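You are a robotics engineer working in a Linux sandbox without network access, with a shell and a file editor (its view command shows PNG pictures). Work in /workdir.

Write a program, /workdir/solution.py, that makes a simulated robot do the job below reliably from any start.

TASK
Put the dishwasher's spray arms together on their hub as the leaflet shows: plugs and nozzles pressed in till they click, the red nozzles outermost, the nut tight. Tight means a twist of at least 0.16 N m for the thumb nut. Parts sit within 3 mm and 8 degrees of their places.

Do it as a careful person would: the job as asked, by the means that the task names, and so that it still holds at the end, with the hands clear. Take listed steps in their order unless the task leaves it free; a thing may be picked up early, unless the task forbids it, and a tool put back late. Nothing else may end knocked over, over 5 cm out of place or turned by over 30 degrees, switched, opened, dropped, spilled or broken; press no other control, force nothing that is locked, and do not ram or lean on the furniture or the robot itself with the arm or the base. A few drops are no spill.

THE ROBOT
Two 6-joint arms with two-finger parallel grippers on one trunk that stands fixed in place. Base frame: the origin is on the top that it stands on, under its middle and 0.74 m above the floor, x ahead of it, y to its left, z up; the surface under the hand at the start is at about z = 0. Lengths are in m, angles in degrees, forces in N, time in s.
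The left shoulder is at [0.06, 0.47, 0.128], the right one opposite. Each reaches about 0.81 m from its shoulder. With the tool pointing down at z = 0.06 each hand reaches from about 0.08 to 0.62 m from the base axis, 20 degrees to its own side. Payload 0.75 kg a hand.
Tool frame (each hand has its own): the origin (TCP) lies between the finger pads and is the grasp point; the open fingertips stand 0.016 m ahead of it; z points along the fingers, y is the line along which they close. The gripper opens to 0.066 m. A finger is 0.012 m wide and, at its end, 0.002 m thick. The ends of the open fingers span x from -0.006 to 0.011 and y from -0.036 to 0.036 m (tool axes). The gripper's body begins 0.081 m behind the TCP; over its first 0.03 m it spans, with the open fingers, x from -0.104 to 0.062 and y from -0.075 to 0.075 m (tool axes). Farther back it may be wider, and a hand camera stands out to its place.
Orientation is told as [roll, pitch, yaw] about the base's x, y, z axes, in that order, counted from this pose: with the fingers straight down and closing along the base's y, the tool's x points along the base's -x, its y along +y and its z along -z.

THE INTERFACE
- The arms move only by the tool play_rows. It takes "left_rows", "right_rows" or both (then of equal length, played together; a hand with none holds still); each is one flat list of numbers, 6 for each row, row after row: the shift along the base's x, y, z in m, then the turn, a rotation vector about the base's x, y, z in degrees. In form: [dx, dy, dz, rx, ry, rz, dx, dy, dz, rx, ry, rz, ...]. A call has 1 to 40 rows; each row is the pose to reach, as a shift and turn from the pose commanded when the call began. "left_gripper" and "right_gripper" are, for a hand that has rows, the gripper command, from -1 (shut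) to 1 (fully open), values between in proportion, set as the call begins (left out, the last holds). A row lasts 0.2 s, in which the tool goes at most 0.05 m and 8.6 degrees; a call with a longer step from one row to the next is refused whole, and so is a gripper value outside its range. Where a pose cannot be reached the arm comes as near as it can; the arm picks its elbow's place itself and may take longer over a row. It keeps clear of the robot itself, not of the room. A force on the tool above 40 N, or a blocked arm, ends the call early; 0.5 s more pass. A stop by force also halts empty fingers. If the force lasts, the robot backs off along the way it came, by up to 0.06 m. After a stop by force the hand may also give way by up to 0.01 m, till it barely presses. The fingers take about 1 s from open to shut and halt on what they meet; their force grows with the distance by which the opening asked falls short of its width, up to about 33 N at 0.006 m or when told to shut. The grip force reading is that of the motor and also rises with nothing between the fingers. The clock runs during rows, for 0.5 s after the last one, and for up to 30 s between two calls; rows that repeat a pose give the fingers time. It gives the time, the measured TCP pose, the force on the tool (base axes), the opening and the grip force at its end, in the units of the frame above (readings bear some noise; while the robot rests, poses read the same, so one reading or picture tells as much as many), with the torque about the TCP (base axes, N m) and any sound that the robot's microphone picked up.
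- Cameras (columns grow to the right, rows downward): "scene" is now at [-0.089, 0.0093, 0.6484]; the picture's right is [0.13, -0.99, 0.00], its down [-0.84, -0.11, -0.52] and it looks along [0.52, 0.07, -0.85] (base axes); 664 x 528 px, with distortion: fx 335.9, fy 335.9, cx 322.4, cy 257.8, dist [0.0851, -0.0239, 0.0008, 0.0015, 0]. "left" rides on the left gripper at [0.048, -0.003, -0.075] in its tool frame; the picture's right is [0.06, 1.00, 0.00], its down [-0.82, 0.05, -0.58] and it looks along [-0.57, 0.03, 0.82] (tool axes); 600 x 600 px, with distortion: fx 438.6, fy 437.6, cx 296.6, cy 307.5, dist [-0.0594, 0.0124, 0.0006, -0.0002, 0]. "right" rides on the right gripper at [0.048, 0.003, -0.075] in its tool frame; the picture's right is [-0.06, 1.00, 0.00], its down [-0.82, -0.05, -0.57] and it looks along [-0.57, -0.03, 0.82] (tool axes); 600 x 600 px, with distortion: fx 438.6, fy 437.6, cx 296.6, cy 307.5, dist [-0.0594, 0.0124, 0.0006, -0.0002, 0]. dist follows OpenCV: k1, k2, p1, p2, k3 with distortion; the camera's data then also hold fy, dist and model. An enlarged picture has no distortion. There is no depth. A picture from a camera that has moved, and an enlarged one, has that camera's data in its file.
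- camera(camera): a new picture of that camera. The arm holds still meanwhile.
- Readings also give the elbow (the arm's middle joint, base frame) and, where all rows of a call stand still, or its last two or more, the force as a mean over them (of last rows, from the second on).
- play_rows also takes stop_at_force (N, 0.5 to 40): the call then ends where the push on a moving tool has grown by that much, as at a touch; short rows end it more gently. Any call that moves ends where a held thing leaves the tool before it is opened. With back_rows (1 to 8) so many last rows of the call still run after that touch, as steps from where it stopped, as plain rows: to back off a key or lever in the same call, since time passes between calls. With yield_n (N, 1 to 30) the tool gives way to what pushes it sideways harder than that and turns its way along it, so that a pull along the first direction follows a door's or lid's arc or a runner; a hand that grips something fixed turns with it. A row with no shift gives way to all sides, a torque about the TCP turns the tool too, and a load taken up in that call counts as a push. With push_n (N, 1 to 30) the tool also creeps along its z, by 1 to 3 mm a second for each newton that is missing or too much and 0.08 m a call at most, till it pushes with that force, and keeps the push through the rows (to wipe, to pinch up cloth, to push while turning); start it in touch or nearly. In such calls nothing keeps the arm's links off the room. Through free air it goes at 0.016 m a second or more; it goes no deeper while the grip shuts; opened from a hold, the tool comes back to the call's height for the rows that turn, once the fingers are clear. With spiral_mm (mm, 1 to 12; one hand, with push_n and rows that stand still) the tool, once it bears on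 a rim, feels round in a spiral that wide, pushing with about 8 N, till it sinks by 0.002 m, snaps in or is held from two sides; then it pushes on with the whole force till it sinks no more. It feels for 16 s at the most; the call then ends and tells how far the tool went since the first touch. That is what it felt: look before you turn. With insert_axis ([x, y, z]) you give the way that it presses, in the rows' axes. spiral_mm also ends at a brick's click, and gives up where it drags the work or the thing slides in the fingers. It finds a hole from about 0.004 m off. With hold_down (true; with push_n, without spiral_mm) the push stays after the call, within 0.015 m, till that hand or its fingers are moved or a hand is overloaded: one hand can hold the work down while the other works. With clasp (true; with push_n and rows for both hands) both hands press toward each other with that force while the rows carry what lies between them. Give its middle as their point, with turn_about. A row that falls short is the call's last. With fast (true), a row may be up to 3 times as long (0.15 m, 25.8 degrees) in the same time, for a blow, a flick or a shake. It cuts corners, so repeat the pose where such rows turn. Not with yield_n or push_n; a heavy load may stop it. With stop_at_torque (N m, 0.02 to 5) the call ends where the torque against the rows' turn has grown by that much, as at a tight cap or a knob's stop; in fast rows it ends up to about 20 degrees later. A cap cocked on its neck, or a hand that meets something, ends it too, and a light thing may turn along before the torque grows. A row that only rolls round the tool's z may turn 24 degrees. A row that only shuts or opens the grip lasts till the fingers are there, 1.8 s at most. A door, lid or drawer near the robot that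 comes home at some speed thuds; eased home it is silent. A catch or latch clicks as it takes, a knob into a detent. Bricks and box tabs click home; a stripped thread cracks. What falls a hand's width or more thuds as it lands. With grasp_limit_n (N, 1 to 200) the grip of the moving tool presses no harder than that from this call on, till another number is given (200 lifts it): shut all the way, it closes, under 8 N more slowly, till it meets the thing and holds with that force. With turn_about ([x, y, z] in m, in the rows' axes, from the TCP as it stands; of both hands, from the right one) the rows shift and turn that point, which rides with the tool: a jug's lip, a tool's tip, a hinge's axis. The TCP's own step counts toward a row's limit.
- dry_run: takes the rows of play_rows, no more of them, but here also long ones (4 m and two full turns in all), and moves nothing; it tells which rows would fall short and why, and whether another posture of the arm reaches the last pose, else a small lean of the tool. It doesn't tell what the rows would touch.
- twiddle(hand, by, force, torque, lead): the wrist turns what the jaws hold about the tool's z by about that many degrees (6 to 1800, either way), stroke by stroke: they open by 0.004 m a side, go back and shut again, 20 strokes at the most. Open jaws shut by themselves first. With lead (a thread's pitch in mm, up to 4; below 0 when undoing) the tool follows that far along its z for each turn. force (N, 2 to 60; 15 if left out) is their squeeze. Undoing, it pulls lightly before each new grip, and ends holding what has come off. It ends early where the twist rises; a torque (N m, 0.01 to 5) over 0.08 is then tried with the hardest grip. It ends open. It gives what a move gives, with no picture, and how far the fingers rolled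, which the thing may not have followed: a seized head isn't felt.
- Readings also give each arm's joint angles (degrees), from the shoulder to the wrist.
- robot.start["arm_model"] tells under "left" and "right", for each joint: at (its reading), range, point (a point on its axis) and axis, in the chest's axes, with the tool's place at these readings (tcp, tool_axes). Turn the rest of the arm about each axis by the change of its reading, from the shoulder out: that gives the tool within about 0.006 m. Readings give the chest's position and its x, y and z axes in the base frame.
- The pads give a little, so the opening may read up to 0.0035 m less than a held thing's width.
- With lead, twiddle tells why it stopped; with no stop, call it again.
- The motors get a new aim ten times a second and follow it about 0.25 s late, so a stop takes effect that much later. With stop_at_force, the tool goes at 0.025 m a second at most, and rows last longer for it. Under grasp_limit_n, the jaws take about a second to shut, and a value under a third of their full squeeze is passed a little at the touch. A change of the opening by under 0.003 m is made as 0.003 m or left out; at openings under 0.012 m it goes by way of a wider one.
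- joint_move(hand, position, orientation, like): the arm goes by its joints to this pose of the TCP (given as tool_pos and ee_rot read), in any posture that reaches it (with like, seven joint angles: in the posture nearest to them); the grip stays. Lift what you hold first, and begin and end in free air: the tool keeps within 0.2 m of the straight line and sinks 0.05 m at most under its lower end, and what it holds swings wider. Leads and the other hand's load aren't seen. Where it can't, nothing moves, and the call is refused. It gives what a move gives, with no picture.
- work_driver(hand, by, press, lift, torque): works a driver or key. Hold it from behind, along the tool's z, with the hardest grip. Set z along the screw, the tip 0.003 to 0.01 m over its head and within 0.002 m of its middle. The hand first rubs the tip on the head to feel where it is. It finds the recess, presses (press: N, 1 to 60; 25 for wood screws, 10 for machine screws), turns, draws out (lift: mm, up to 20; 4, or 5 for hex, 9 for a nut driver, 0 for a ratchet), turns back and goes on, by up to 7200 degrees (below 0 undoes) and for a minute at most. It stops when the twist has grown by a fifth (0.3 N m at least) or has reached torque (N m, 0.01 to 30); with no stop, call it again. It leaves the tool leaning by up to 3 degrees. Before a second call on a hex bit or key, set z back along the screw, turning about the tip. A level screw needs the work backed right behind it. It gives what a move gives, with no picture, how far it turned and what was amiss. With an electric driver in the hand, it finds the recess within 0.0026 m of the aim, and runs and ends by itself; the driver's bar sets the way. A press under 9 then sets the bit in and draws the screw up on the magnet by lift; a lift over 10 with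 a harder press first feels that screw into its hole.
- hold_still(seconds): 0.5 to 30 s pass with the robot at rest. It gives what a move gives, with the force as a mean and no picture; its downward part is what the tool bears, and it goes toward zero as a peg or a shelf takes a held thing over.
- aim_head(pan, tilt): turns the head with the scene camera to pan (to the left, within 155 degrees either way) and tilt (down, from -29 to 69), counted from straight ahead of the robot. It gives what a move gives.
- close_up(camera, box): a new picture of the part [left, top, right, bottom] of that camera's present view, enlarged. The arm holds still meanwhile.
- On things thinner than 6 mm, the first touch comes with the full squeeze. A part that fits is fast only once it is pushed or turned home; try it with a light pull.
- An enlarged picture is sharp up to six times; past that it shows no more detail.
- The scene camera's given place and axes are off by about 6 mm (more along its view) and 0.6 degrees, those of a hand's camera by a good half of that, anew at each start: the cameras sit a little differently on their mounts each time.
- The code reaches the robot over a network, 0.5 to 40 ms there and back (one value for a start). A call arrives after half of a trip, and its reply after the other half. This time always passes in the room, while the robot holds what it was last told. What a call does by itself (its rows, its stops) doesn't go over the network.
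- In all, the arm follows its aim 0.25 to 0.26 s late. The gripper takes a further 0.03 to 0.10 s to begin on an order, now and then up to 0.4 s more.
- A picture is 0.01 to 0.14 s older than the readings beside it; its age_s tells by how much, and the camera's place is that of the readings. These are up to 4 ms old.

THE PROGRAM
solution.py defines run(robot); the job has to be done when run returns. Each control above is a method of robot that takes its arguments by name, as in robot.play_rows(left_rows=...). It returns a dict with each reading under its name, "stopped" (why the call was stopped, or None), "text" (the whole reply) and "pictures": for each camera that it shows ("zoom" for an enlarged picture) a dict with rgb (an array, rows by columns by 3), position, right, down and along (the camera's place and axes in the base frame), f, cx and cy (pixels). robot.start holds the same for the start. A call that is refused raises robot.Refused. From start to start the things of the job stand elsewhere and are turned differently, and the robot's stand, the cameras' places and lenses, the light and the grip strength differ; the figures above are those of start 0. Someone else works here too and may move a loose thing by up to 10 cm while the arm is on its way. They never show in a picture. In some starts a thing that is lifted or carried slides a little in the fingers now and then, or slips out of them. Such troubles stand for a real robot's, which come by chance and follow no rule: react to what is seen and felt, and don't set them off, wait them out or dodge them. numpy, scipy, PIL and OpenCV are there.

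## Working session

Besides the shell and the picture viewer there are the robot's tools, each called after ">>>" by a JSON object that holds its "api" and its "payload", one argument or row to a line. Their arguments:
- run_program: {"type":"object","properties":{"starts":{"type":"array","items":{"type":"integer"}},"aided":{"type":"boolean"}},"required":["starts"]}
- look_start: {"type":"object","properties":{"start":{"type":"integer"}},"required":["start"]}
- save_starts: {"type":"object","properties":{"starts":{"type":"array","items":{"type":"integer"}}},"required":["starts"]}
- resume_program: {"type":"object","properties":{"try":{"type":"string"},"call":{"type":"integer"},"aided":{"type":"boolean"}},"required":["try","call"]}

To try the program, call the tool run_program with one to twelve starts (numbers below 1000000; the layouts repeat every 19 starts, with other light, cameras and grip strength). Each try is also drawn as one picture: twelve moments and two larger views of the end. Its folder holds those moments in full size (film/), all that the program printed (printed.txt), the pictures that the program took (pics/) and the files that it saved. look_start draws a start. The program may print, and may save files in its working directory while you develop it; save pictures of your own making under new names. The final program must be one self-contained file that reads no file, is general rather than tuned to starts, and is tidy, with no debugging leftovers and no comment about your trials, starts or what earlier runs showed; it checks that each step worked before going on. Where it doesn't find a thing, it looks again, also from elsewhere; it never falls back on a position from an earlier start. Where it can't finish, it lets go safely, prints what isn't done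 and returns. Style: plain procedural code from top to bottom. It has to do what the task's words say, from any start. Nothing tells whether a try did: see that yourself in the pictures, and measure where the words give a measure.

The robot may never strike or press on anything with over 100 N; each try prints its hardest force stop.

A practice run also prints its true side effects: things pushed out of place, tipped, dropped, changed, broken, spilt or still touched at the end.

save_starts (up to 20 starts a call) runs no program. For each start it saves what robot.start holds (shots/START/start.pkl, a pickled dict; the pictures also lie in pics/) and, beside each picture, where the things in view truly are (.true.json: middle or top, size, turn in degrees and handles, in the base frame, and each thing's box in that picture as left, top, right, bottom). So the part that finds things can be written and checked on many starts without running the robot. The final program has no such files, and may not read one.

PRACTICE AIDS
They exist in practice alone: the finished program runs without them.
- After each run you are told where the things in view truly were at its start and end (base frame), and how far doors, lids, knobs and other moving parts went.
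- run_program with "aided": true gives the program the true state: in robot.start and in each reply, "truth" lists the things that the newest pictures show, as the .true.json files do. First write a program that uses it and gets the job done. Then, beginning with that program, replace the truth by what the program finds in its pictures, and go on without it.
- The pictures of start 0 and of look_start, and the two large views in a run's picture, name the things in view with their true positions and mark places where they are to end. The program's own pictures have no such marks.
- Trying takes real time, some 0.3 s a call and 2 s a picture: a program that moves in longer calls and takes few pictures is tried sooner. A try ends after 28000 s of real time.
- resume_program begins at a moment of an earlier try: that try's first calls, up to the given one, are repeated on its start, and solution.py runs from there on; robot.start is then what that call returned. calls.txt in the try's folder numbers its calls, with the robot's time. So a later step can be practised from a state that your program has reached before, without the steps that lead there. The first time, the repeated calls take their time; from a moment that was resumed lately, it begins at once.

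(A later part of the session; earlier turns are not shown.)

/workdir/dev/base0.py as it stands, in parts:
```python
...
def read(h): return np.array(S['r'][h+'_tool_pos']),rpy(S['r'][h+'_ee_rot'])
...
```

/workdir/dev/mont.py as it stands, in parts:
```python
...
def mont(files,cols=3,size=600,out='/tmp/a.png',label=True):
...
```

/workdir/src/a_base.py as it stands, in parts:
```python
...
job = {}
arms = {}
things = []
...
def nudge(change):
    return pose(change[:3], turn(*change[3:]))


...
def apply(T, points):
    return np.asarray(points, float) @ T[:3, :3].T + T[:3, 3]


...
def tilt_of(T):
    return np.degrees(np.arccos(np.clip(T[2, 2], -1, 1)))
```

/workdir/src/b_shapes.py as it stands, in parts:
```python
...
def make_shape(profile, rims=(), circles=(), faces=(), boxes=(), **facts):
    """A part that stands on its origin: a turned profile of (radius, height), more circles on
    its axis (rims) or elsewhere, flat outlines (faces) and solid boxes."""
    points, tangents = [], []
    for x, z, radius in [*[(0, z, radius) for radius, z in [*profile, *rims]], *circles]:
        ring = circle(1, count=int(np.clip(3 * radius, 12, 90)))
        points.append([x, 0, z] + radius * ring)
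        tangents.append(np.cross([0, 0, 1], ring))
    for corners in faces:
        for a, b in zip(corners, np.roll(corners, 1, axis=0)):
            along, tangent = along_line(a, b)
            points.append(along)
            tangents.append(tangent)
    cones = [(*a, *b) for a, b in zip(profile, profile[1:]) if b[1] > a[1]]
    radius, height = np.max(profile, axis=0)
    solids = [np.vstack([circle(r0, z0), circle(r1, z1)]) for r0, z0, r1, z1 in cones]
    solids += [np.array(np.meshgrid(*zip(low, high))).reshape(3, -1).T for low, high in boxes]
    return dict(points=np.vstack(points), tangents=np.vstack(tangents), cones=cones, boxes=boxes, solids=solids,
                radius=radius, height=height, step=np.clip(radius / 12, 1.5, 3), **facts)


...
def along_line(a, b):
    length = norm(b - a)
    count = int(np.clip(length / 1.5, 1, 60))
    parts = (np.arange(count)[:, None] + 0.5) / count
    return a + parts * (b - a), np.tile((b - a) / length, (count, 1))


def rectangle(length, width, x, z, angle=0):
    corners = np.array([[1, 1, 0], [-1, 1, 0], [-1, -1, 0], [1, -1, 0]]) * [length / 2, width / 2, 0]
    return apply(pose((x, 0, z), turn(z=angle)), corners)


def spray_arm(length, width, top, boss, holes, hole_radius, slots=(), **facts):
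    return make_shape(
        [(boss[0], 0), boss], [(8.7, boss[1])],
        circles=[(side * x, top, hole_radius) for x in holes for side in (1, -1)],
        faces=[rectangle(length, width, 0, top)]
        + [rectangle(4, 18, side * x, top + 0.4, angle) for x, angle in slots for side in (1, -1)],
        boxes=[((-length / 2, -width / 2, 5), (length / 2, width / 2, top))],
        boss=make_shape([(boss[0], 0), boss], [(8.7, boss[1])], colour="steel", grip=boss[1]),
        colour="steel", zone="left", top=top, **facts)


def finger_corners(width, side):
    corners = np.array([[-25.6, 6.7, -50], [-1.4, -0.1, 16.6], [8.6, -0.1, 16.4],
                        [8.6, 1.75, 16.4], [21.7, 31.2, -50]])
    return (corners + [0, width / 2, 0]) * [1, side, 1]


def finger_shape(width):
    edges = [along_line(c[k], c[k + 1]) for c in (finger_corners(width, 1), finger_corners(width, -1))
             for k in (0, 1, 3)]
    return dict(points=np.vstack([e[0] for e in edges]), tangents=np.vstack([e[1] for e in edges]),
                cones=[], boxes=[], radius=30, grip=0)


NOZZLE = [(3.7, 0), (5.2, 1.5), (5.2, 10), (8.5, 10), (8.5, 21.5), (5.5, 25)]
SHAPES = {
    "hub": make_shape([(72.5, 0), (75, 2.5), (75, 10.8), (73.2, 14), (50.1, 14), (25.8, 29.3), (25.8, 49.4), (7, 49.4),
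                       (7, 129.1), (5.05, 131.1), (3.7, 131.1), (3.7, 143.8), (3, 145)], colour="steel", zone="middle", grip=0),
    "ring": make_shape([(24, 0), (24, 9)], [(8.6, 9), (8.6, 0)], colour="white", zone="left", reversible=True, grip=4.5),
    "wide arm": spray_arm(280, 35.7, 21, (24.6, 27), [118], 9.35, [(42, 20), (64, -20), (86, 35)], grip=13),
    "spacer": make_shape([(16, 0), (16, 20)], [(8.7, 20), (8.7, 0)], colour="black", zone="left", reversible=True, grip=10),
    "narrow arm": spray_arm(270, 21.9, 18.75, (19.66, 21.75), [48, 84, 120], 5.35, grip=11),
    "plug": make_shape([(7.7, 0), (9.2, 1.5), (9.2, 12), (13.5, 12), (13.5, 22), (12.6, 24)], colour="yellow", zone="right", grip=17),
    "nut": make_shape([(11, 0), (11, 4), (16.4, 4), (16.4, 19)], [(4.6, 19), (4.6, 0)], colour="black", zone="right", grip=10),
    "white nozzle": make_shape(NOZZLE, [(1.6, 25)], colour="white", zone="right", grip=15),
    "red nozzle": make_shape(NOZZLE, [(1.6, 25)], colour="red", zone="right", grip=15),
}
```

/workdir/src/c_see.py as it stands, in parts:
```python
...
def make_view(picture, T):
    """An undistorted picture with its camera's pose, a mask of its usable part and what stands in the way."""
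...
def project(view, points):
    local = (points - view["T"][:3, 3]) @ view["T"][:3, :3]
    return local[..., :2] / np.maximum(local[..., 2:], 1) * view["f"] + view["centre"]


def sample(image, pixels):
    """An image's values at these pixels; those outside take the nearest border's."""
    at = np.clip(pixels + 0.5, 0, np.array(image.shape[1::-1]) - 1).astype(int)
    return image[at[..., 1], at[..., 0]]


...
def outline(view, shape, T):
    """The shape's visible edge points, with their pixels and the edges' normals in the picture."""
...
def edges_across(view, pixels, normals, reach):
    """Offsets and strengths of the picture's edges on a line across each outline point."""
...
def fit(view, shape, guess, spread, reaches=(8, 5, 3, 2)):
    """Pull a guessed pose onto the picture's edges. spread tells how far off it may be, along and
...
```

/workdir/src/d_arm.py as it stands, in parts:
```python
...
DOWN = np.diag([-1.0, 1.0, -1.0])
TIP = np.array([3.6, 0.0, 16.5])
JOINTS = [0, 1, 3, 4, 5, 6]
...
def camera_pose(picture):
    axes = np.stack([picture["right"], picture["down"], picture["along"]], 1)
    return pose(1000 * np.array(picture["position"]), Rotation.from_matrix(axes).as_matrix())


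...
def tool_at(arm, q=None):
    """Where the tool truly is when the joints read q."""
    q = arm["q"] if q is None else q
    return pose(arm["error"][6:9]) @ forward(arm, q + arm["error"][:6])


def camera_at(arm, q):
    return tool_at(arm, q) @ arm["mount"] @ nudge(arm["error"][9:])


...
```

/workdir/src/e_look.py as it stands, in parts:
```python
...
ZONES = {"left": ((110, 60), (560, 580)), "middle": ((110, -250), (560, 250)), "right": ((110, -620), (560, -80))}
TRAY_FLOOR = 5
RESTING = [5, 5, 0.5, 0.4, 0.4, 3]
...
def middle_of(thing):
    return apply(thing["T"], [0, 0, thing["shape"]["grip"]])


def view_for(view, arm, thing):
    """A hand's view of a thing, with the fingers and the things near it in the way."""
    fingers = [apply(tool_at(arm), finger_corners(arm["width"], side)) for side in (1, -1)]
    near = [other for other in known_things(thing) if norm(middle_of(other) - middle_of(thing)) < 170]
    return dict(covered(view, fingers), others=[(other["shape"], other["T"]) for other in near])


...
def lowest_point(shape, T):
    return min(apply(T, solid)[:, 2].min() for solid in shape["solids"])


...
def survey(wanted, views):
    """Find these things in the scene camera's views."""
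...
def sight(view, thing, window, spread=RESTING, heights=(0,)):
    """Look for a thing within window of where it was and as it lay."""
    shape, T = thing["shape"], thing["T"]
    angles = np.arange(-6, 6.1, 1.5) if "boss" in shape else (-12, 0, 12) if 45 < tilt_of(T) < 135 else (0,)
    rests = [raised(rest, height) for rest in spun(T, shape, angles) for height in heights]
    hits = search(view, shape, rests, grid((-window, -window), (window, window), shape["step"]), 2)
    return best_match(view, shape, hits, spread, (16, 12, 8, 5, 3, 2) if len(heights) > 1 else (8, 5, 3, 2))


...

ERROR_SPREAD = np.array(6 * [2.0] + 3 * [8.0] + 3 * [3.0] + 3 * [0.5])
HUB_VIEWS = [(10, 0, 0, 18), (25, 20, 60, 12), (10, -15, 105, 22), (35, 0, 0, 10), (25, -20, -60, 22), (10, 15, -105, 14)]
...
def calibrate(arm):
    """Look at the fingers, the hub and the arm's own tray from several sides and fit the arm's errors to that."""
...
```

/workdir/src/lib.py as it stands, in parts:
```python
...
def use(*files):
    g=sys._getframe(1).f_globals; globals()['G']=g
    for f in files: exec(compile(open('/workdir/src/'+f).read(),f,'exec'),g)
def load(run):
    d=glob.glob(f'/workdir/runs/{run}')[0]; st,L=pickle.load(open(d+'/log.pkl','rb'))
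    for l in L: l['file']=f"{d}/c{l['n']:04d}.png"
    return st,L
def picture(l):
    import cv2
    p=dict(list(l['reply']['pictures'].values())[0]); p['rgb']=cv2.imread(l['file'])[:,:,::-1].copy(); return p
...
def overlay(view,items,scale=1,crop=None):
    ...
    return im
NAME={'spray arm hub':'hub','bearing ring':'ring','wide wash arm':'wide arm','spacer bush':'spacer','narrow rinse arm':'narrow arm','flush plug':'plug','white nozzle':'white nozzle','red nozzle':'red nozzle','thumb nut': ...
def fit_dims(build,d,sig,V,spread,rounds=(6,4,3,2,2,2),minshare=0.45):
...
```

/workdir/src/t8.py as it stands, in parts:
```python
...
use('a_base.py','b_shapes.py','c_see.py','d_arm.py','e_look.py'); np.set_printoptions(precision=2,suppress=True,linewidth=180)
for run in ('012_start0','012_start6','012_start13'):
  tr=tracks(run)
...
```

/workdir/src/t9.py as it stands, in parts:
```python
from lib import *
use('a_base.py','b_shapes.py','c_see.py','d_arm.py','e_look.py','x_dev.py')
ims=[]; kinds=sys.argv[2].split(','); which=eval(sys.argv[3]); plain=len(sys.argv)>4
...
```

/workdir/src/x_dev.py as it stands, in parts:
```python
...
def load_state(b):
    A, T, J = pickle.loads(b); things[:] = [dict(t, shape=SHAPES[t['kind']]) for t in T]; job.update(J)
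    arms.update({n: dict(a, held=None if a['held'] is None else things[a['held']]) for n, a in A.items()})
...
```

View /tmp/a.png

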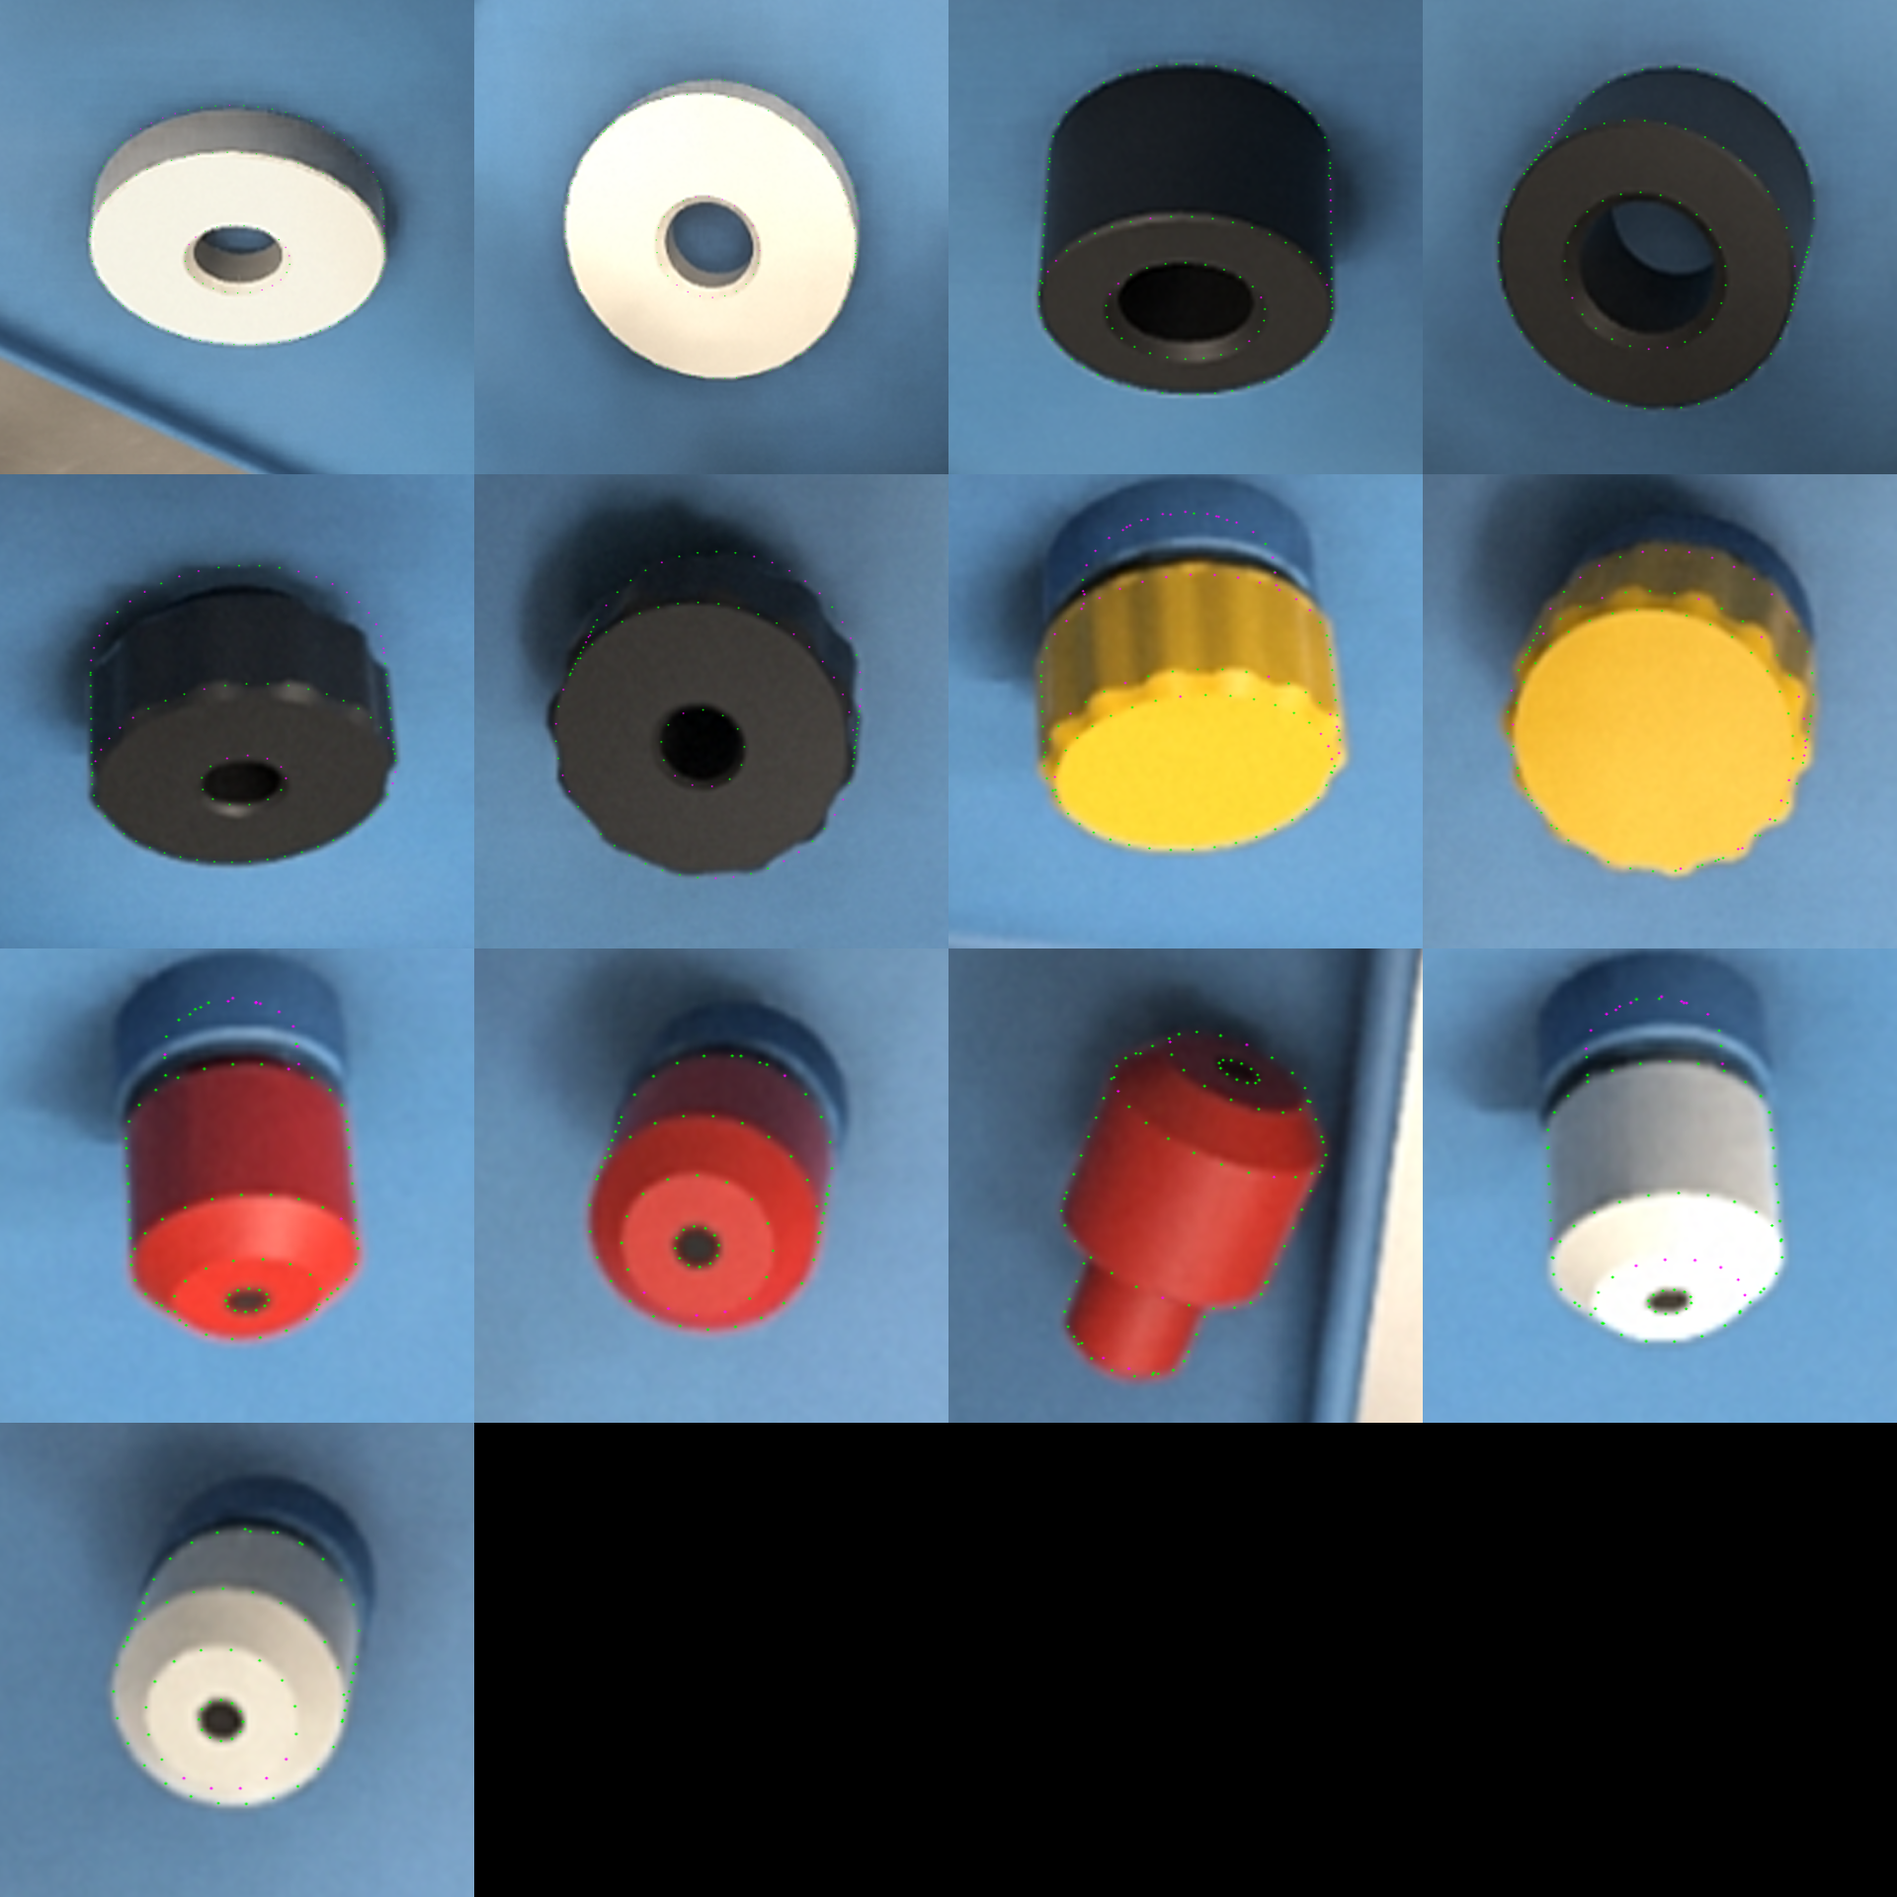

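```bash
cd /workdir/src; cat > t10.py <<'E'
from lib import *
import time
from scipy.spatial import cKDTree
use('a_base.py','b_shapes.py','c_see.py','d_arm.py','e_look.py','x_dev.py')
def fing(d,width):
    a0,a1,b0,b1,b2,c0,c2,t,e0,e1=d
    C=[(np.array([[a0,a1,-50],[b0,b1,b2],[c0,b1,c2],[c0,t,c2],[e0,e1,-50]])+[0,width/2,0])*[1,s,1] for s in(1,-1)]
    E=[along_line(c[k],c[k+1]) for c in C for k in(0,1,3)]
    return dict(points=np.vstack([e[0] for e in E]),tangents=np.vstack([e[1] for e in E]),cones=[],boxes=[],radius=30,grip=0)
def bar(L,d,holes,slots=()):
    w,top,br,bt,bc,hr=d[:6]
    return make_shape([(br,0),(br,bt)],[(bc,bt)],circles=[(s*x,top,hr) for x in holes for s in(1,-1)],faces=[rectangle(L,w,0,top)]+[rectangle(d[7],d[8],s*x,top+d[9],a) for x,a in slots for s in(1,-1)],boxes=[((-L/2,-w/2,5),(L/2,w/2,top))],grip=13)
B={'hub':(lambda d:make_shape([(d[0],d[1]),(d[0],d[2]),(d[3],d[4]),(d[5],d[4]),(d[6],d[7]),(d[6],d[8]),(d[9],d[8]),(d[9],d[10]),(d[11],d[12]),(d[13],d[12]),(d[13],d[14]),(d[15],d[16])],grip=0),[75,2.5,10.8,73.2,14,50.1,25.8,29.3,49.4,7,129.1,5.05,131.1,3.7,143.8,3,145]),
 'ring':(lambda d:make_shape([(d[0],d[1]),(d[0],d[2])],[(d[3],d[2]),(d[4],d[5])],grip=4.5),[23.8,0.8,9,8.6,7.3,7.7]),
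 'spacer':(lambda d:make_shape([(d[0],d[1]),(d[0],d[2])],[(d[3],d[2]),(d[4],d[5])],grip=10),[16,0.8,20,8.7,7.3,18.7]),
 'wide arm':(lambda d:bar(280,d,[d[6]],[(42,20),(64,-20),(86,35)]),[35.7,21,24.6,27,8.7,9.35,118,4,18,.4]),
 'narrow arm':(lambda d:bar(270,d,d[6:9]),[21.9,18.75,19.66,21.75,8.7,5.35,48,84,120]),
 'plug':(lambda d:make_shape([(d[0],d[1]),(d[0],d[2]),(d[3],d[4])],grip=17),[13.5,11,22.5,12.6,24]),
 'nut':(lambda d:make_shape([(d[0],d[1]),(d[0],d[2])],[(d[3],d[2])],grip=10),[16.4,8,18.8,4.3]),
 'nozzle':(lambda d:make_shape([(d[0],d[1]),(d[0],d[2]),(d[3],d[4])],[(d[5],d[4])],grip=15),[8.5,10,21.5,5.5,25,1.6]),
 'fingers':(None,[-25.6,6.7,-1.4,-0.1,16.6,8.6,16.4,1.75,21.7,31.2])}
D={k:np.array(v[1],float)+1e-3 for k,v in B.items()}; D0={k:v.copy() for k,v in D.items()}; off={}; n=0
for k in D: off[k]=n; n+=len(D[k])
sig=[1.0]*n
for j in (0,2,4,5): sig[off['fingers']+j]=0.15
sig[off['hub']+16]=0.3
G_=[]
for run in ('012_start0','012_start6','012_start13'):
    st,L=load(run)
    for name in('left','right'):
        ls=[l for l in L if l['state'] and l['call']=='camera' and l['kw']['camera']==name]
        load_state(ls[-1]['state']); arm=arms[name]; ts=[t for t in things if t['shape']['zone'] in('middle',name) and tilt_of(t['T'])<10]
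        g=dict(arm=arm,e=n,ts=ts,all=list(things),views=[],run=run,e0=arm['error'].copy()); n+=15; sig+=list(ERROR_SPREAD)
        for t in ts: t['i']=n; n+=3; sig+=[5,5,1]
        for l in ls:
            a=pickle.loads(l['state'])[0][name]; v=make_view(picture(l),np.eye(4)); v.pop('rgb'); v['soft']=v['soft'].astype(np.float16); g['views'].append((v,a['q'],a['width']))
        G_.append(g)
sig=np.array(sig); key=lambda t:'nozzle' if 'nozzle' in t['kind'] else t['kind']
for rnd,reach in enumerate((4,3,3,2,2,2,2,2)):
    H=np.diag(1/sig**2); b=np.zeros(n)
    for k in D: b[off[k]:off[k]+len(D[k])]=(D0[k]-D[k])/sig[off[k]:off[k]+len(D[k])]**2
    S={k:[B[k][0](D[k]+1e-3*e) for e in np.vstack([np.zeros(len(D[k])),np.eye(len(D[k]))])] for k in D if B[k][0]}; stat={}
    for g in G_:
        arm=g['arm']; things[:]=g['all']; b[g['e']:g['e']+15]-=arm['error']/ERROR_SPREAD**2
        for v,q,w in g['views']:
            arm['q'],arm['width']=q,w; v=dict(v,T=camera_at(arm,q),soft=v['soft'].astype(np.float32)); E=[dict(arm,error=arm['error']+1e-4*e) for e in np.eye(15)]; cams=[camera_at(a,q) for a in E]
            for t in g['ts']+[None]:
                if t is None: k='fingers'; shs=[fing(D[k]+1e-3*e,w) for e in np.vstack([np.zeros(10),np.eye(10)])]; T=tool_at(arm); vv=v; Ts=[tool_at(a,q) for a in E]
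                else:
                    k=key(t); shs=S[k]; T=t['T']; Ts=[T]*15; u=project(v,middle_of(t))
                    if u.min()<-50 or u.max()>650 or norm(middle_of(t)-v['T'][:3,3])>(400 if k=='hub' or 'arm' in k else 330): continue
                    vv=view_for(v,arm,t)
                P,U,N=outline(vv,shs[0],T); ok=sample(vv['free'],U)>0
                if ok.sum()<30: continue
                P,U,N=P[ok],U[ok],N[ok]; J=[]
                for s in shs[1:]:
                    P2,U2,_=outline(v,s,T); dist,j=cKDTree(P2).query(P); J.append(((U2[j]-U)*N).sum(1)/1e-3*(dist<0.01))
                for C,T2 in zip(cams,Ts): J.append(((project(dict(v,T=C),apply(T2,P))-U)*N).sum(1)/1e-4)
                idx=list(range(off[k],off[k]+len(D[k])))+list(range(g['e'],g['e']+15))
                if t is not None:
                    for e in np.eye(6)[[0,1,5]]: J.append(((project(v,apply(T@nudge(e*1e-3),P))-U)*N).sum(1)/1e-3)
                    idx+=[t['i'],t['i']+1,t['i']+2]
                J=np.array(J).T; o,s=edges_across(v,U,N,reach); ww=max(reach/2.2,.8); votes=s*np.exp(-.5*(o/ww)**2); kk=votes.argmax(1); r=np.arange(len(kk))
                W=J.T*votes[r,kk]*min(1,150/len(P))*(0.2 if t is None else 1); H[np.ix_(idx,idx)]+=W@J; b[idx]+=W@o[r,kk]
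                good=(s[r,kk]>0)&(abs(o[r,kk])<1.2); stat.setdefault(k,[]).append((good.mean(),np.sqrt(np.mean(o[r,kk][good]**2)) if good.any() else 1))
    x=np.linalg.solve(H,b)*1.4
    for k in D: D[k]=D[k]+x[off[k]:off[k]+len(D[k])]
    for g in G_:
        g['arm']['error']=g['arm']['error']+x[g['e']:g['e']+15]
        for t in g['ts']: t['T']=t['T']@nudge([*x[t['i']:t['i']+2],0,0,0,x[t['i']+2]])
    print(rnd,{k:np.mean(s,0).round(2).tolist() for k,s in stat.items()},flush=True)
sd=np.sqrt(np.diag(np.linalg.inv(H)))
for k in D: print(k,D[k],'sd',sd[off[k]:off[k]+len(D[k])].max().round(2))
for g in G_: print(g['run'],g['arm']['name'],g['arm']['error'],'\n    change',g['arm']['error']-g['e0'])
pickle.dump({(g['run'],g['arm']['name']):(g['arm']['error'],[(t['kind'],t['T']) for t in g['ts']]) for g in G_},open('/tmp/bundle.pkl','wb'))
E
export OMP_NUM_THREADS=1; time python3 t10.py
```

```text
0 {'hub': [0.71, 0.61], 'spacer': [0.56, 0.68], 'fingers': [0.99, 0.3], 'narrow arm': [0.59, 0.62], 'wide arm': [0.5, 0.65], 'ring': [0.53, 0.67], 'nozzle': [0.67, 0.6], 'plug': [0.61, 0.69], 'nut': [0.5, 0.71]}
1 {'hub': [0.78, 0.58], 'spacer': [0.79, 0.6], 'fingers': [0.99, 0.26], 'narrow arm': [0.79, 0.59], 'wide arm': [0.71, 0.61], 'ring': [0.7, 0.55], 'nozzle': [0.87, 0.51], 'plug': [0.82, 0.58], 'nut': [0.68, 0.71]}
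2 {'hub': [0.79, 0.59], 'spacer': [0.84, 0.56], 'fingers': [0.99, 0.24], 'narrow arm': [0.83, 0.56], 'wide arm': [0.81, 0.58], 'ring': [0.77, 0.55], 'nozzle': [0.91, 0.44], 'plug': [0.85, 0.52], 'nut': [0.74, 0.66]}
3 {'hub': [0.79, 0.59], 'spacer': [0.86, 0.54], 'fingers': [0.99, 0.25], 'narrow arm': [0.86, 0.56], 'wide arm': [0.87, 0.55], 'ring': [0.82, 0.53], 'nozzle': [0.91, 0.43], 'plug': [0.85, 0.5], 'nut': [0.76, 0.64]}
4 {'hub': [0.79, 0.58], 'spacer': [0.87, 0.54], 'fingers': [0.99, 0.24], 'narrow arm': [0.86, 0.54], 'wide arm': [0.87, 0.53], 'ring': [0.83, 0.53], 'nozzle': [0.91, 0.43], 'plug': [0.85, 0.48], 'nut': [0.76, 0.61]}
5 {'hub': [0.79, 0.58], 'spacer': [0.88, 0.53], 'fingers': [0.99, 0.24], 'narrow arm': [0.86, 0.54], 'wide arm': [0.88, 0.52], 'ring': [0.83, 0.52], 'nozzle': [0.91, 0.43], 'plug': [0.86, 0.48], 'nut': [0.76, 0.61]}
6 {'hub': [0.79, 0.58], 'spacer': [0.88, 0.53], 'fingers': [0.99, 0.24], 'narrow arm': [0.86, 0.53], 'wide arm': [0.88, 0.52], 'ring': [0.83, 0.51], 'nozzle': [0.91, 0.43], 'plug': [0.86, 0.48], 'nut': [0.76, 0.6]}
7 {'hub': [0.79, 0.57], 'spacer': [0.88, 0.53], 'fingers': [0.99, 0.24], 'narrow arm': [0.86, 0.53], 'wide arm': [0.88, 0.52], 'ring': [0.83, 0.51], 'nozzle': [0.91, 0.43], 'plug': [0.86, 0.48], 'nut': [0.76, 0.6]}
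hub [ 75.04   2.96  11.63  72.96  13.5   49.9   25.65  29.11  48.94   6.96 128.46   5.05 130.62   3.81 142.88   2.97 144.65] sd 0.13
ring [23.91 -0.05  7.93  7.2   7.3   7.7 ] sd 1.0
spacer [15.86 -0.04 19.07  8.68  7.3  18.7 ] sd 1.0
wide arm [ 35.9   21.3   24.95  27.2    8.72   9.15 117.92   4.06  18.02   0.53] sd 0.09
narrow arm [ 21.94  18.3   19.87  21.16   8.63   5.28  47.89  83.86 119.94] sd 0.08
plug [13.72 10.43 21.76 12.65 23.4 ] sd 0.1
nut [16.65  6.45 17.52  4.32] sd 0.12
nozzle [ 8.47  9.59 21.14  5.53 24.38  1.44] sd 0.11
fingers [-25.25   6.51  -1.7    0.07  16.33   8.36  16.06   1.61  21.29  31.36] sd 0.53
012_start0 left [ 0.08 -0.04 -0.14  0.88 -0.79  2.04 -4.43  2.3  -1.42  3.3  -1.87  6.54 -0.02  0.31  0.27] 
    change [ 0.03  0.13  0.16 -0.01 -0.05 -0.44  7.74 -2.98 -0.71  0.17  0.5  -0.34  0.01 -0.06  0.13]
012_start0 right [-0.73 -0.08 -0.03 -1.44 -1.94  1.22 -5.21 -3.1  -0.97  2.16 -0.46  3.64  0.34  0.05  0.21] 
    change [-0.66 -0.13  0.17 -0.04  0.03 -0.2   7.85 -1.   -2.06 -0.19  0.61 -0.54  0.04  0.09 -0.07]
012_start6 left [-1.2   0.33  0.09 -1.25  2.99 -0.07  3.73 -1.06  0.83  0.94 -0.21 -1.71  0.18  0.21  0.05] 
    change [-0.12  0.14 -0.51 -0.11  0.48  0.37 -5.92  0.24 -2.55  0.2   0.66 -0.67  0.06 -0.1   0.04]
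012_start6 right [ 0.35  0.08  0.08  0.73  1.31 -3.28 10.07  3.95 -0.34  2.82  0.5  -2.31  0.26  0.15 -0.3 ] 
    change [ 0.84  0.18 -0.26 -0.05  0.2  -0.25 -8.32  1.5  -1.4  -0.19  0.62 -0.48  0.06  0.1  -0.05]
012_start13 left [-0.57 -0.03  0.11 -1.17  0.78 -0.64  2.21 -0.02 -0.54 -1.74  6.   -2.11 -0.22  0.27  0.  ] 
    change [-0.44 -0.11  0.1  -0.04  0.03  0.1  -4.41 -2.91 -1.51  0.14  0.67 -0.62  0.02 -0.07  0.05]
012_start13 right [ 0.32 -0.59  0.8  -0.43 -0.66  1.14  3.66  2.14 -0.68 -3.54 -0.53 -1.26 -0.47 -0.22 -0.09] 
    change [-0.42  0.2  -0.41 -0.03  0.44  0.1   0.64 -3.63 -2.76 -0.24  0.54 -0.6  -0.01  0.1  -0.11]
real	0m39.695s
user	0m39.474s
sys	0m0.658s
```

```bash
cd /workdir/src; python3 - <<'E'
s=open('b_shapes.py').read()
s=s[:s.index('def spray_arm')]+'''def spray_arm(length, width, top, boss, holes, hole_radius, slots=(), **facts):
    return make_shape(
        [(boss[0], 0.4), boss], [(8.7, boss[1])],
        circles=[(side * x, top, hole_radius) for x in holes for side in (1, -1)],
        faces=[rectangle(length, width, 0, top)]
        + [rectangle(4, 18, side * x, top + 0.5, angle) for x, angle in slots for side in (1, -1)],
        boxes=[((-length / 2, -width / 2, 5), (length / 2, width / 2, top))],
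        boss=make_shape([(boss[0], 0), boss], [(8.7, boss[1])], colour="steel", grip=boss[1]),
        colour="steel", zone="left", top=top, **facts)


def push_fit(stem, head, rims=(), **facts):
    """A plug or nozzle, and its head alone, which is all that shows while it stands in a hole."""
    return make_shape(stem + head, rims, head=make_shape(head, rims, **facts), stem=head[0][1], zone="right", **facts)


def finger_corners(width, side):
    corners = np.array([[-25.25, 6.5, -50], [-1.7, 0.07, 16.33], [8.36, 0.07, 16.06],
                        [8.36, 1.6, 16.06], [21.3, 31.4, -50]])
    return (corners + [0, width / 2, 0]) * [1, side, 1]


def finger_shape(width):
    edges = [along_line(c[k], c[k + 1]) for c in (finger_corners(width, 1), finger_corners(width, -1))
             for k in (0, 1, 3)]
    return dict(points=np.vstack([e[0] for e in edges]), tangents=np.vstack([e[1] for e in edges]),
                cones=[], boxes=[], radius=30, grip=0)


NOZZLE = [(3.7, 0), (5.1, 1.5), (5.1, 10.1)], [(8.47, 10.1), (8.47, 21.65), (5.53, 24.9)], [(1.45, 24.9)]
SHAPES = {
    "hub": make_shape([(75, 3), (75, 11.7), (73, 13.6), (49.9, 13.6), (25.65, 29.2), (25.65, 49), (6.96, 49),
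                       (6.96, 128.6), (5.05, 130.8), (3.8, 130.8), (3.8, 143), (3, 144.8)],
                      colour="steel", zone="middle", grip=0),
    "ring": make_shape([(23.9, 0.45), (23.9, 8.45)], [(7.25, 8.2)], colour="white", zone="left",
                       height=9, grip=4.5, reversible=True),
    "wide arm": spray_arm(280, 35.9, 21.8, (24.95, 27.7), [118], 9.15, [(42, 20), (64, -20), (86, 35)],
                          height=28, grip=14),
    "spacer": make_shape([(15.86, 0.45), (15.86, 19.55)], [(8.68, 19.6)], colour="black", zone="left",
                         height=20, grip=10, reversible=True),
    "narrow arm": spray_arm(270, 21.95, 18.8, (19.87, 21.66), [48, 84, 120], 5.28, height=22, grip=11),
    "plug": push_fit([(7.6, 0), (9, 1.5), (9, 10.9)], [(13.72, 10.9), (13.72, 22.26), (12.65, 23.9)],
                     colour="yellow", grip=17),
    "nut": make_shape([(11, 0), (11, 6.95), (16.65, 6.95), (16.65, 18)], [(4.3, 18)], colour="black", zone="right",
                      height=19, grip=12),
    "white nozzle": push_fit(*NOZZLE, colour="white", grip=15),
    "red nozzle": push_fit(*NOZZLE, colour="red", grip=15),
}
'''
s=s.replace('''    return dict(points=np.vstack(points), tangents=np.vstack(tangents), cones=cones, boxes=boxes, solids=solids,
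                radius=radius, height=height, step=np.clip(radius / 12, 1.5, 3), **facts)''','''    return dict(points=np.vstack(points), tangents=np.vstack(tangents), cones=cones, boxes=boxes, solids=solids,
                radius=radius, height=height, step=np.clip(radius / 12, 1.5, 3)) | facts''')
open('b_shapes.py','w').write(s)
s=open('e_look.py').read()
s=s.replace('TRAY_FLOOR = 5','TRAY_FLOOR = 4.5')
s=s.replace('''    return min(apply(T, solid)[:, 2].min() for solid in shape["solids"])''','''    return T[2, 3] + min(0, shape["height"] * T[2, 2]) - shape["radius"] * norm(T[:2, 2])''')
s=s.replace('''    shape, T = thing["shape"], thing["T"]
    angles''','''    shape, T = thing["shape"], thing["T"]
    if tilt_of(T) < 20:
        shape = shape.get("head", shape)
    angles''')
s=s.replace("np.array(6 * [2.0] + 3 * [8.0] + 3 * [3.0] + 3 * [0.5])","np.array([1, 0.7, 0.7, 2, 2, 2, 8, 8, 3, 4, 4, 4, 0.4, 0.4, 0.4])")
open('e_look.py','w').write(s)
s=open('d_arm.py').read()
s=s.replace("TIP = np.array([3.6, 0.0, 16.5])","TIP = np.array([3.3, 0.0, 16.2])")
open('d_arm.py','w').write(s)
E
python3 --version
cat > t11.py <<'E'
from lib import *
import time
use('a_base.py','b_shapes.py','c_see.py','d_arm.py','e_look.py','x_dev.py'); BU=pickle.load(open('/tmp/bundle.pkl','rb'))
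for run in sys.argv[1:]:
  st,L=load(run); sc=[l for l in L if l['state'] and l['tag']=='scene']
  load_state(sc[0]['state']); mv=lambda l:(lambda p:make_view(p,camera_pose(p)))(picture(l)); survey(things,dict(zip(ZONES,map(mv,sc[1:4]))))
  for name in('left','right'):
    ls=[l for l in L if l['state'] and l['call']=='camera' and l['kw']['camera']==name]; it=iter(ls); arm=arms[name]; t0=time.time()
    def step():
        global cur; cur=next(it); s=pickle.loads(cur['state'])[0][name]; arm['q']=s['q']; arm['width']=s['width']
    def travel(*a,**k): step()
    def photo(arm): return make_view(picture(cur),camera_at(arm,arm['q']))
    ok=calibrate(arm); print(run,name,ok,'err-bundle',arm['error']-BU[run,name][0]); print('   ',job['misfits'].round(0).astype(int)); out={}
    for l in ls[9:]:
        step(); t=things[l['tag']]; v=view_for(photo(arm),arm,t); m=sight(v,t,8); m2=fit(v,t['shape'].get('head',t['shape']) if tilt_of(t['T'])<20 else t['shape'],m['T'],[5,5,5,3,3,3],(3,2,2))
        out.setdefault(l['tag'],[]).append(np.r_[middle_of(dict(t,T=m['T']))-middle_of(t),middle_of(dict(t,T=m2['T']))[2]-middle_of(t)[2],m['share']])
    for k,o in out.items(): o=np.array(o); print('   ',things[k]['kind'][:10].ljust(10),'xy',o[:,:2].mean(0).round(1),'spread',np.ptp(o[:,:2],axis=0).round(1),'z',o[:,2].round(1),'free z',o[:,3].round(1),'share',o[:,4].min().round(2))
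E
python3 t11.py 012_start0 012_start13
```

```text
Python 3.13.15
012_start0 left True err-bundle [-0.06  0.   -0.37  0.    0.26  0.37 -7.3   2.59 -0.87 -0.21  0.09 -0.18  0.03  0.07 -0.14]
    [2 2 2 2 2 2 2 2 2 4 6 4 2 3 6 4 2 2 4 5 1 2 4 4 3]
    hub        xy [-0.1 -0.3] spread [0.3 0.8] z [-0.9  0.2 -0.6] free z [-0.9  0.3 -0.6] share 0.81
    wide arm   xy [ 1.9 -0.4] spread [0.3 0.3] z [0.7 1.4 1.2] free z [0.7 1.5 1.2] share 0.92
    narrow arm xy [ 0.8 -0.5] spread [0.6 0.2] z [0.3 1.1 1.2] free z [0.3 1.2 1.3] share 0.86
    ring       xy [0.  0.3] spread [0.1 0.5] z [0.2 1.1 0.5] free z [0.2 1.2 0.5] share 0.95
    spacer     xy [-0.4 -0.9] spread [0.8 0.1] z [0.8 0.6 0.8] free z [1.  0.7 1.1] share 0.85
012_start0 right True err-bundle [ 0.7   0.32 -0.46  0.03  0.2   0.21 -7.67  1.97  0.7   0.18  0.01 -0.03  0.   -0.08  0.05]
    [1 1 1 1 1 1 1 1 1 1 1 1 1 2 1 2 1 2 1 1 1 1 1 2 1 1 4 1 1 1 1 1 1 1 1]Traceback (most recent call last):
  File "/workdir/src/t11.py", line 15, in <module>
    step(); t=things[l['tag']]; v=view_for(photo(arm),arm,t); m=sight(v,t,8); m2=fit(v,t['shape'].get('head',t['shape']) if tilt_of(t['T'])<20 else t['shape'],m['T'],[5,5,5,3,3,3],(3,2,2))
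                                                                                                                                                               ~^^^^^
KeyError: 'T'
```

```bash
cd /workdir/src; cat > t7.py <<'E'
from lib import *
use('a_base.py','b_shapes.py','c_see.py','d_arm.py','e_look.py','x_dev.py'); BU=pickle.load(open('/tmp/bundle.pkl','rb'))
ims=[]
for run in ('012_start0','012_start6','012_start13'):
  st,L=load(run)
  for name in('left','right'):
    ls=[l for l in L if l['state'] and l['call']=='camera' and l['kw']['camera']==name]; load_state(ls[-1]['state']); arm=arms[name]; arm['error']=BU[run,name][0].copy(); arm['error'][8]+=0.15; hub=things[0]; hub['T']=BU[run,name][1][0][1]
    out=[]
    for l in ls[:6]:
        s=pickle.loads(l['state'])[0][name]; arm['q']=s['q']; arm['width']=s['width']; v=view_for(make_view(picture(l),camera_at(arm,arm['q'])),arm,hub)
        m=sight(v,hub,20,[10,10,10,3,3,3],(-8,0,8)); m2=fit(v,hub['shape'],hub['T'],[10,10,10,3,3,3],(2,2,2)); ray=hub['T'][:3,3]-v['T'][:3,3]; ray/=norm(ray)
        f=lambda m:f"{(m['T']-hub['T'])[:3,3]@ray:+.1f} {tilt_of(m['T']):.1f}deg {m['share']:.2f}"
        out.append(f(m)+'/'+f(m2))
        if run=='012_start0' and name=='left': ims.append(overlay(v,[(hub['shape'],m['T'])],3,1.1))
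    print(run[4:],name,' | '.join(out))
mont(ims,3,660)
E
python3 t7.py
```

```text
start0 left +1.3 0.5deg 0.83/+1.3 0.5deg 0.83 | +1.0 0.8deg 0.81/+1.0 0.8deg 0.82 | +2.0 0.4deg 0.92/+2.0 0.4deg 0.92 | +1.1 0.4deg 0.76/+1.1 0.4deg 0.77 | +0.6 0.3deg 0.86/+0.6 0.3deg 0.87 | +1.7 0.6deg 0.92/+1.7 0.6deg 0.92
start0 right +0.2 0.1deg 0.79/+0.2 0.1deg 0.79 | +0.3 0.0deg 0.88/+0.3 0.0deg 0.88 | +0.0 0.0deg 0.90/-0.0 0.0deg 0.90 | +0.3 0.2deg 0.75/+0.3 0.2deg 0.75 | +0.2 0.2deg 0.86/+0.2 0.2deg 0.86 | -0.1 0.1deg 0.94/-0.1 0.1deg 0.94
start6 left -0.7 0.1deg 0.89/-0.7 0.1deg 0.89 | -1.5 0.2deg 0.82/-1.5 0.2deg 0.82 | -0.5 0.1deg 0.93/-0.5 0.1deg 0.93 | -0.9 0.3deg 0.75/-0.9 0.2deg 0.74 | -0.5 0.2deg 0.88/-0.5 0.2deg 0.88 | -1.0 0.2deg 0.93/-1.0 0.1deg 0.93
start6 right -0.5 0.2deg 0.91/-0.5 0.2deg 0.91 | -0.2 0.0deg 0.88/-0.2 0.0deg 0.88 | -0.4 0.2deg 0.91/-0.4 0.2deg 0.91 | -0.5 0.2deg 0.84/-0.5 0.2deg 0.84 | -0.6 0.2deg 0.84/-0.6 0.2deg 0.84 | -0.5 0.2deg 0.94/-0.5 0.2deg 0.93
start13 left -0.7 0.1deg 0.88/-0.7 0.1deg 0.88 | -1.2 0.2deg 0.82/-1.1 0.2deg 0.83 | -0.4 0.1deg 0.93/-0.4 0.1deg 0.93 | -0.5 0.1deg 0.82/-0.5 0.1deg 0.82 | -0.2 0.1deg 0.89/-0.2 0.1deg 0.89 | -0.6 0.2deg 0.95/-0.6 0.2deg 0.95
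start13 right +0.9 0.3deg 0.87/+0.9 0.3deg 0.87 | +0.5 0.3deg 0.87/+0.5 0.3deg 0.87 | +0.6 0.3deg 0.91/+0.6 0.3deg 0.91 | +1.0 0.3deg 0.82/+0.9 0.3deg 0.83 | +1.1 0.6deg 0.89/+1.1 0.6deg 0.89 | +1.0 0.3deg 0.92/+1.0 0.3deg 0.92
```

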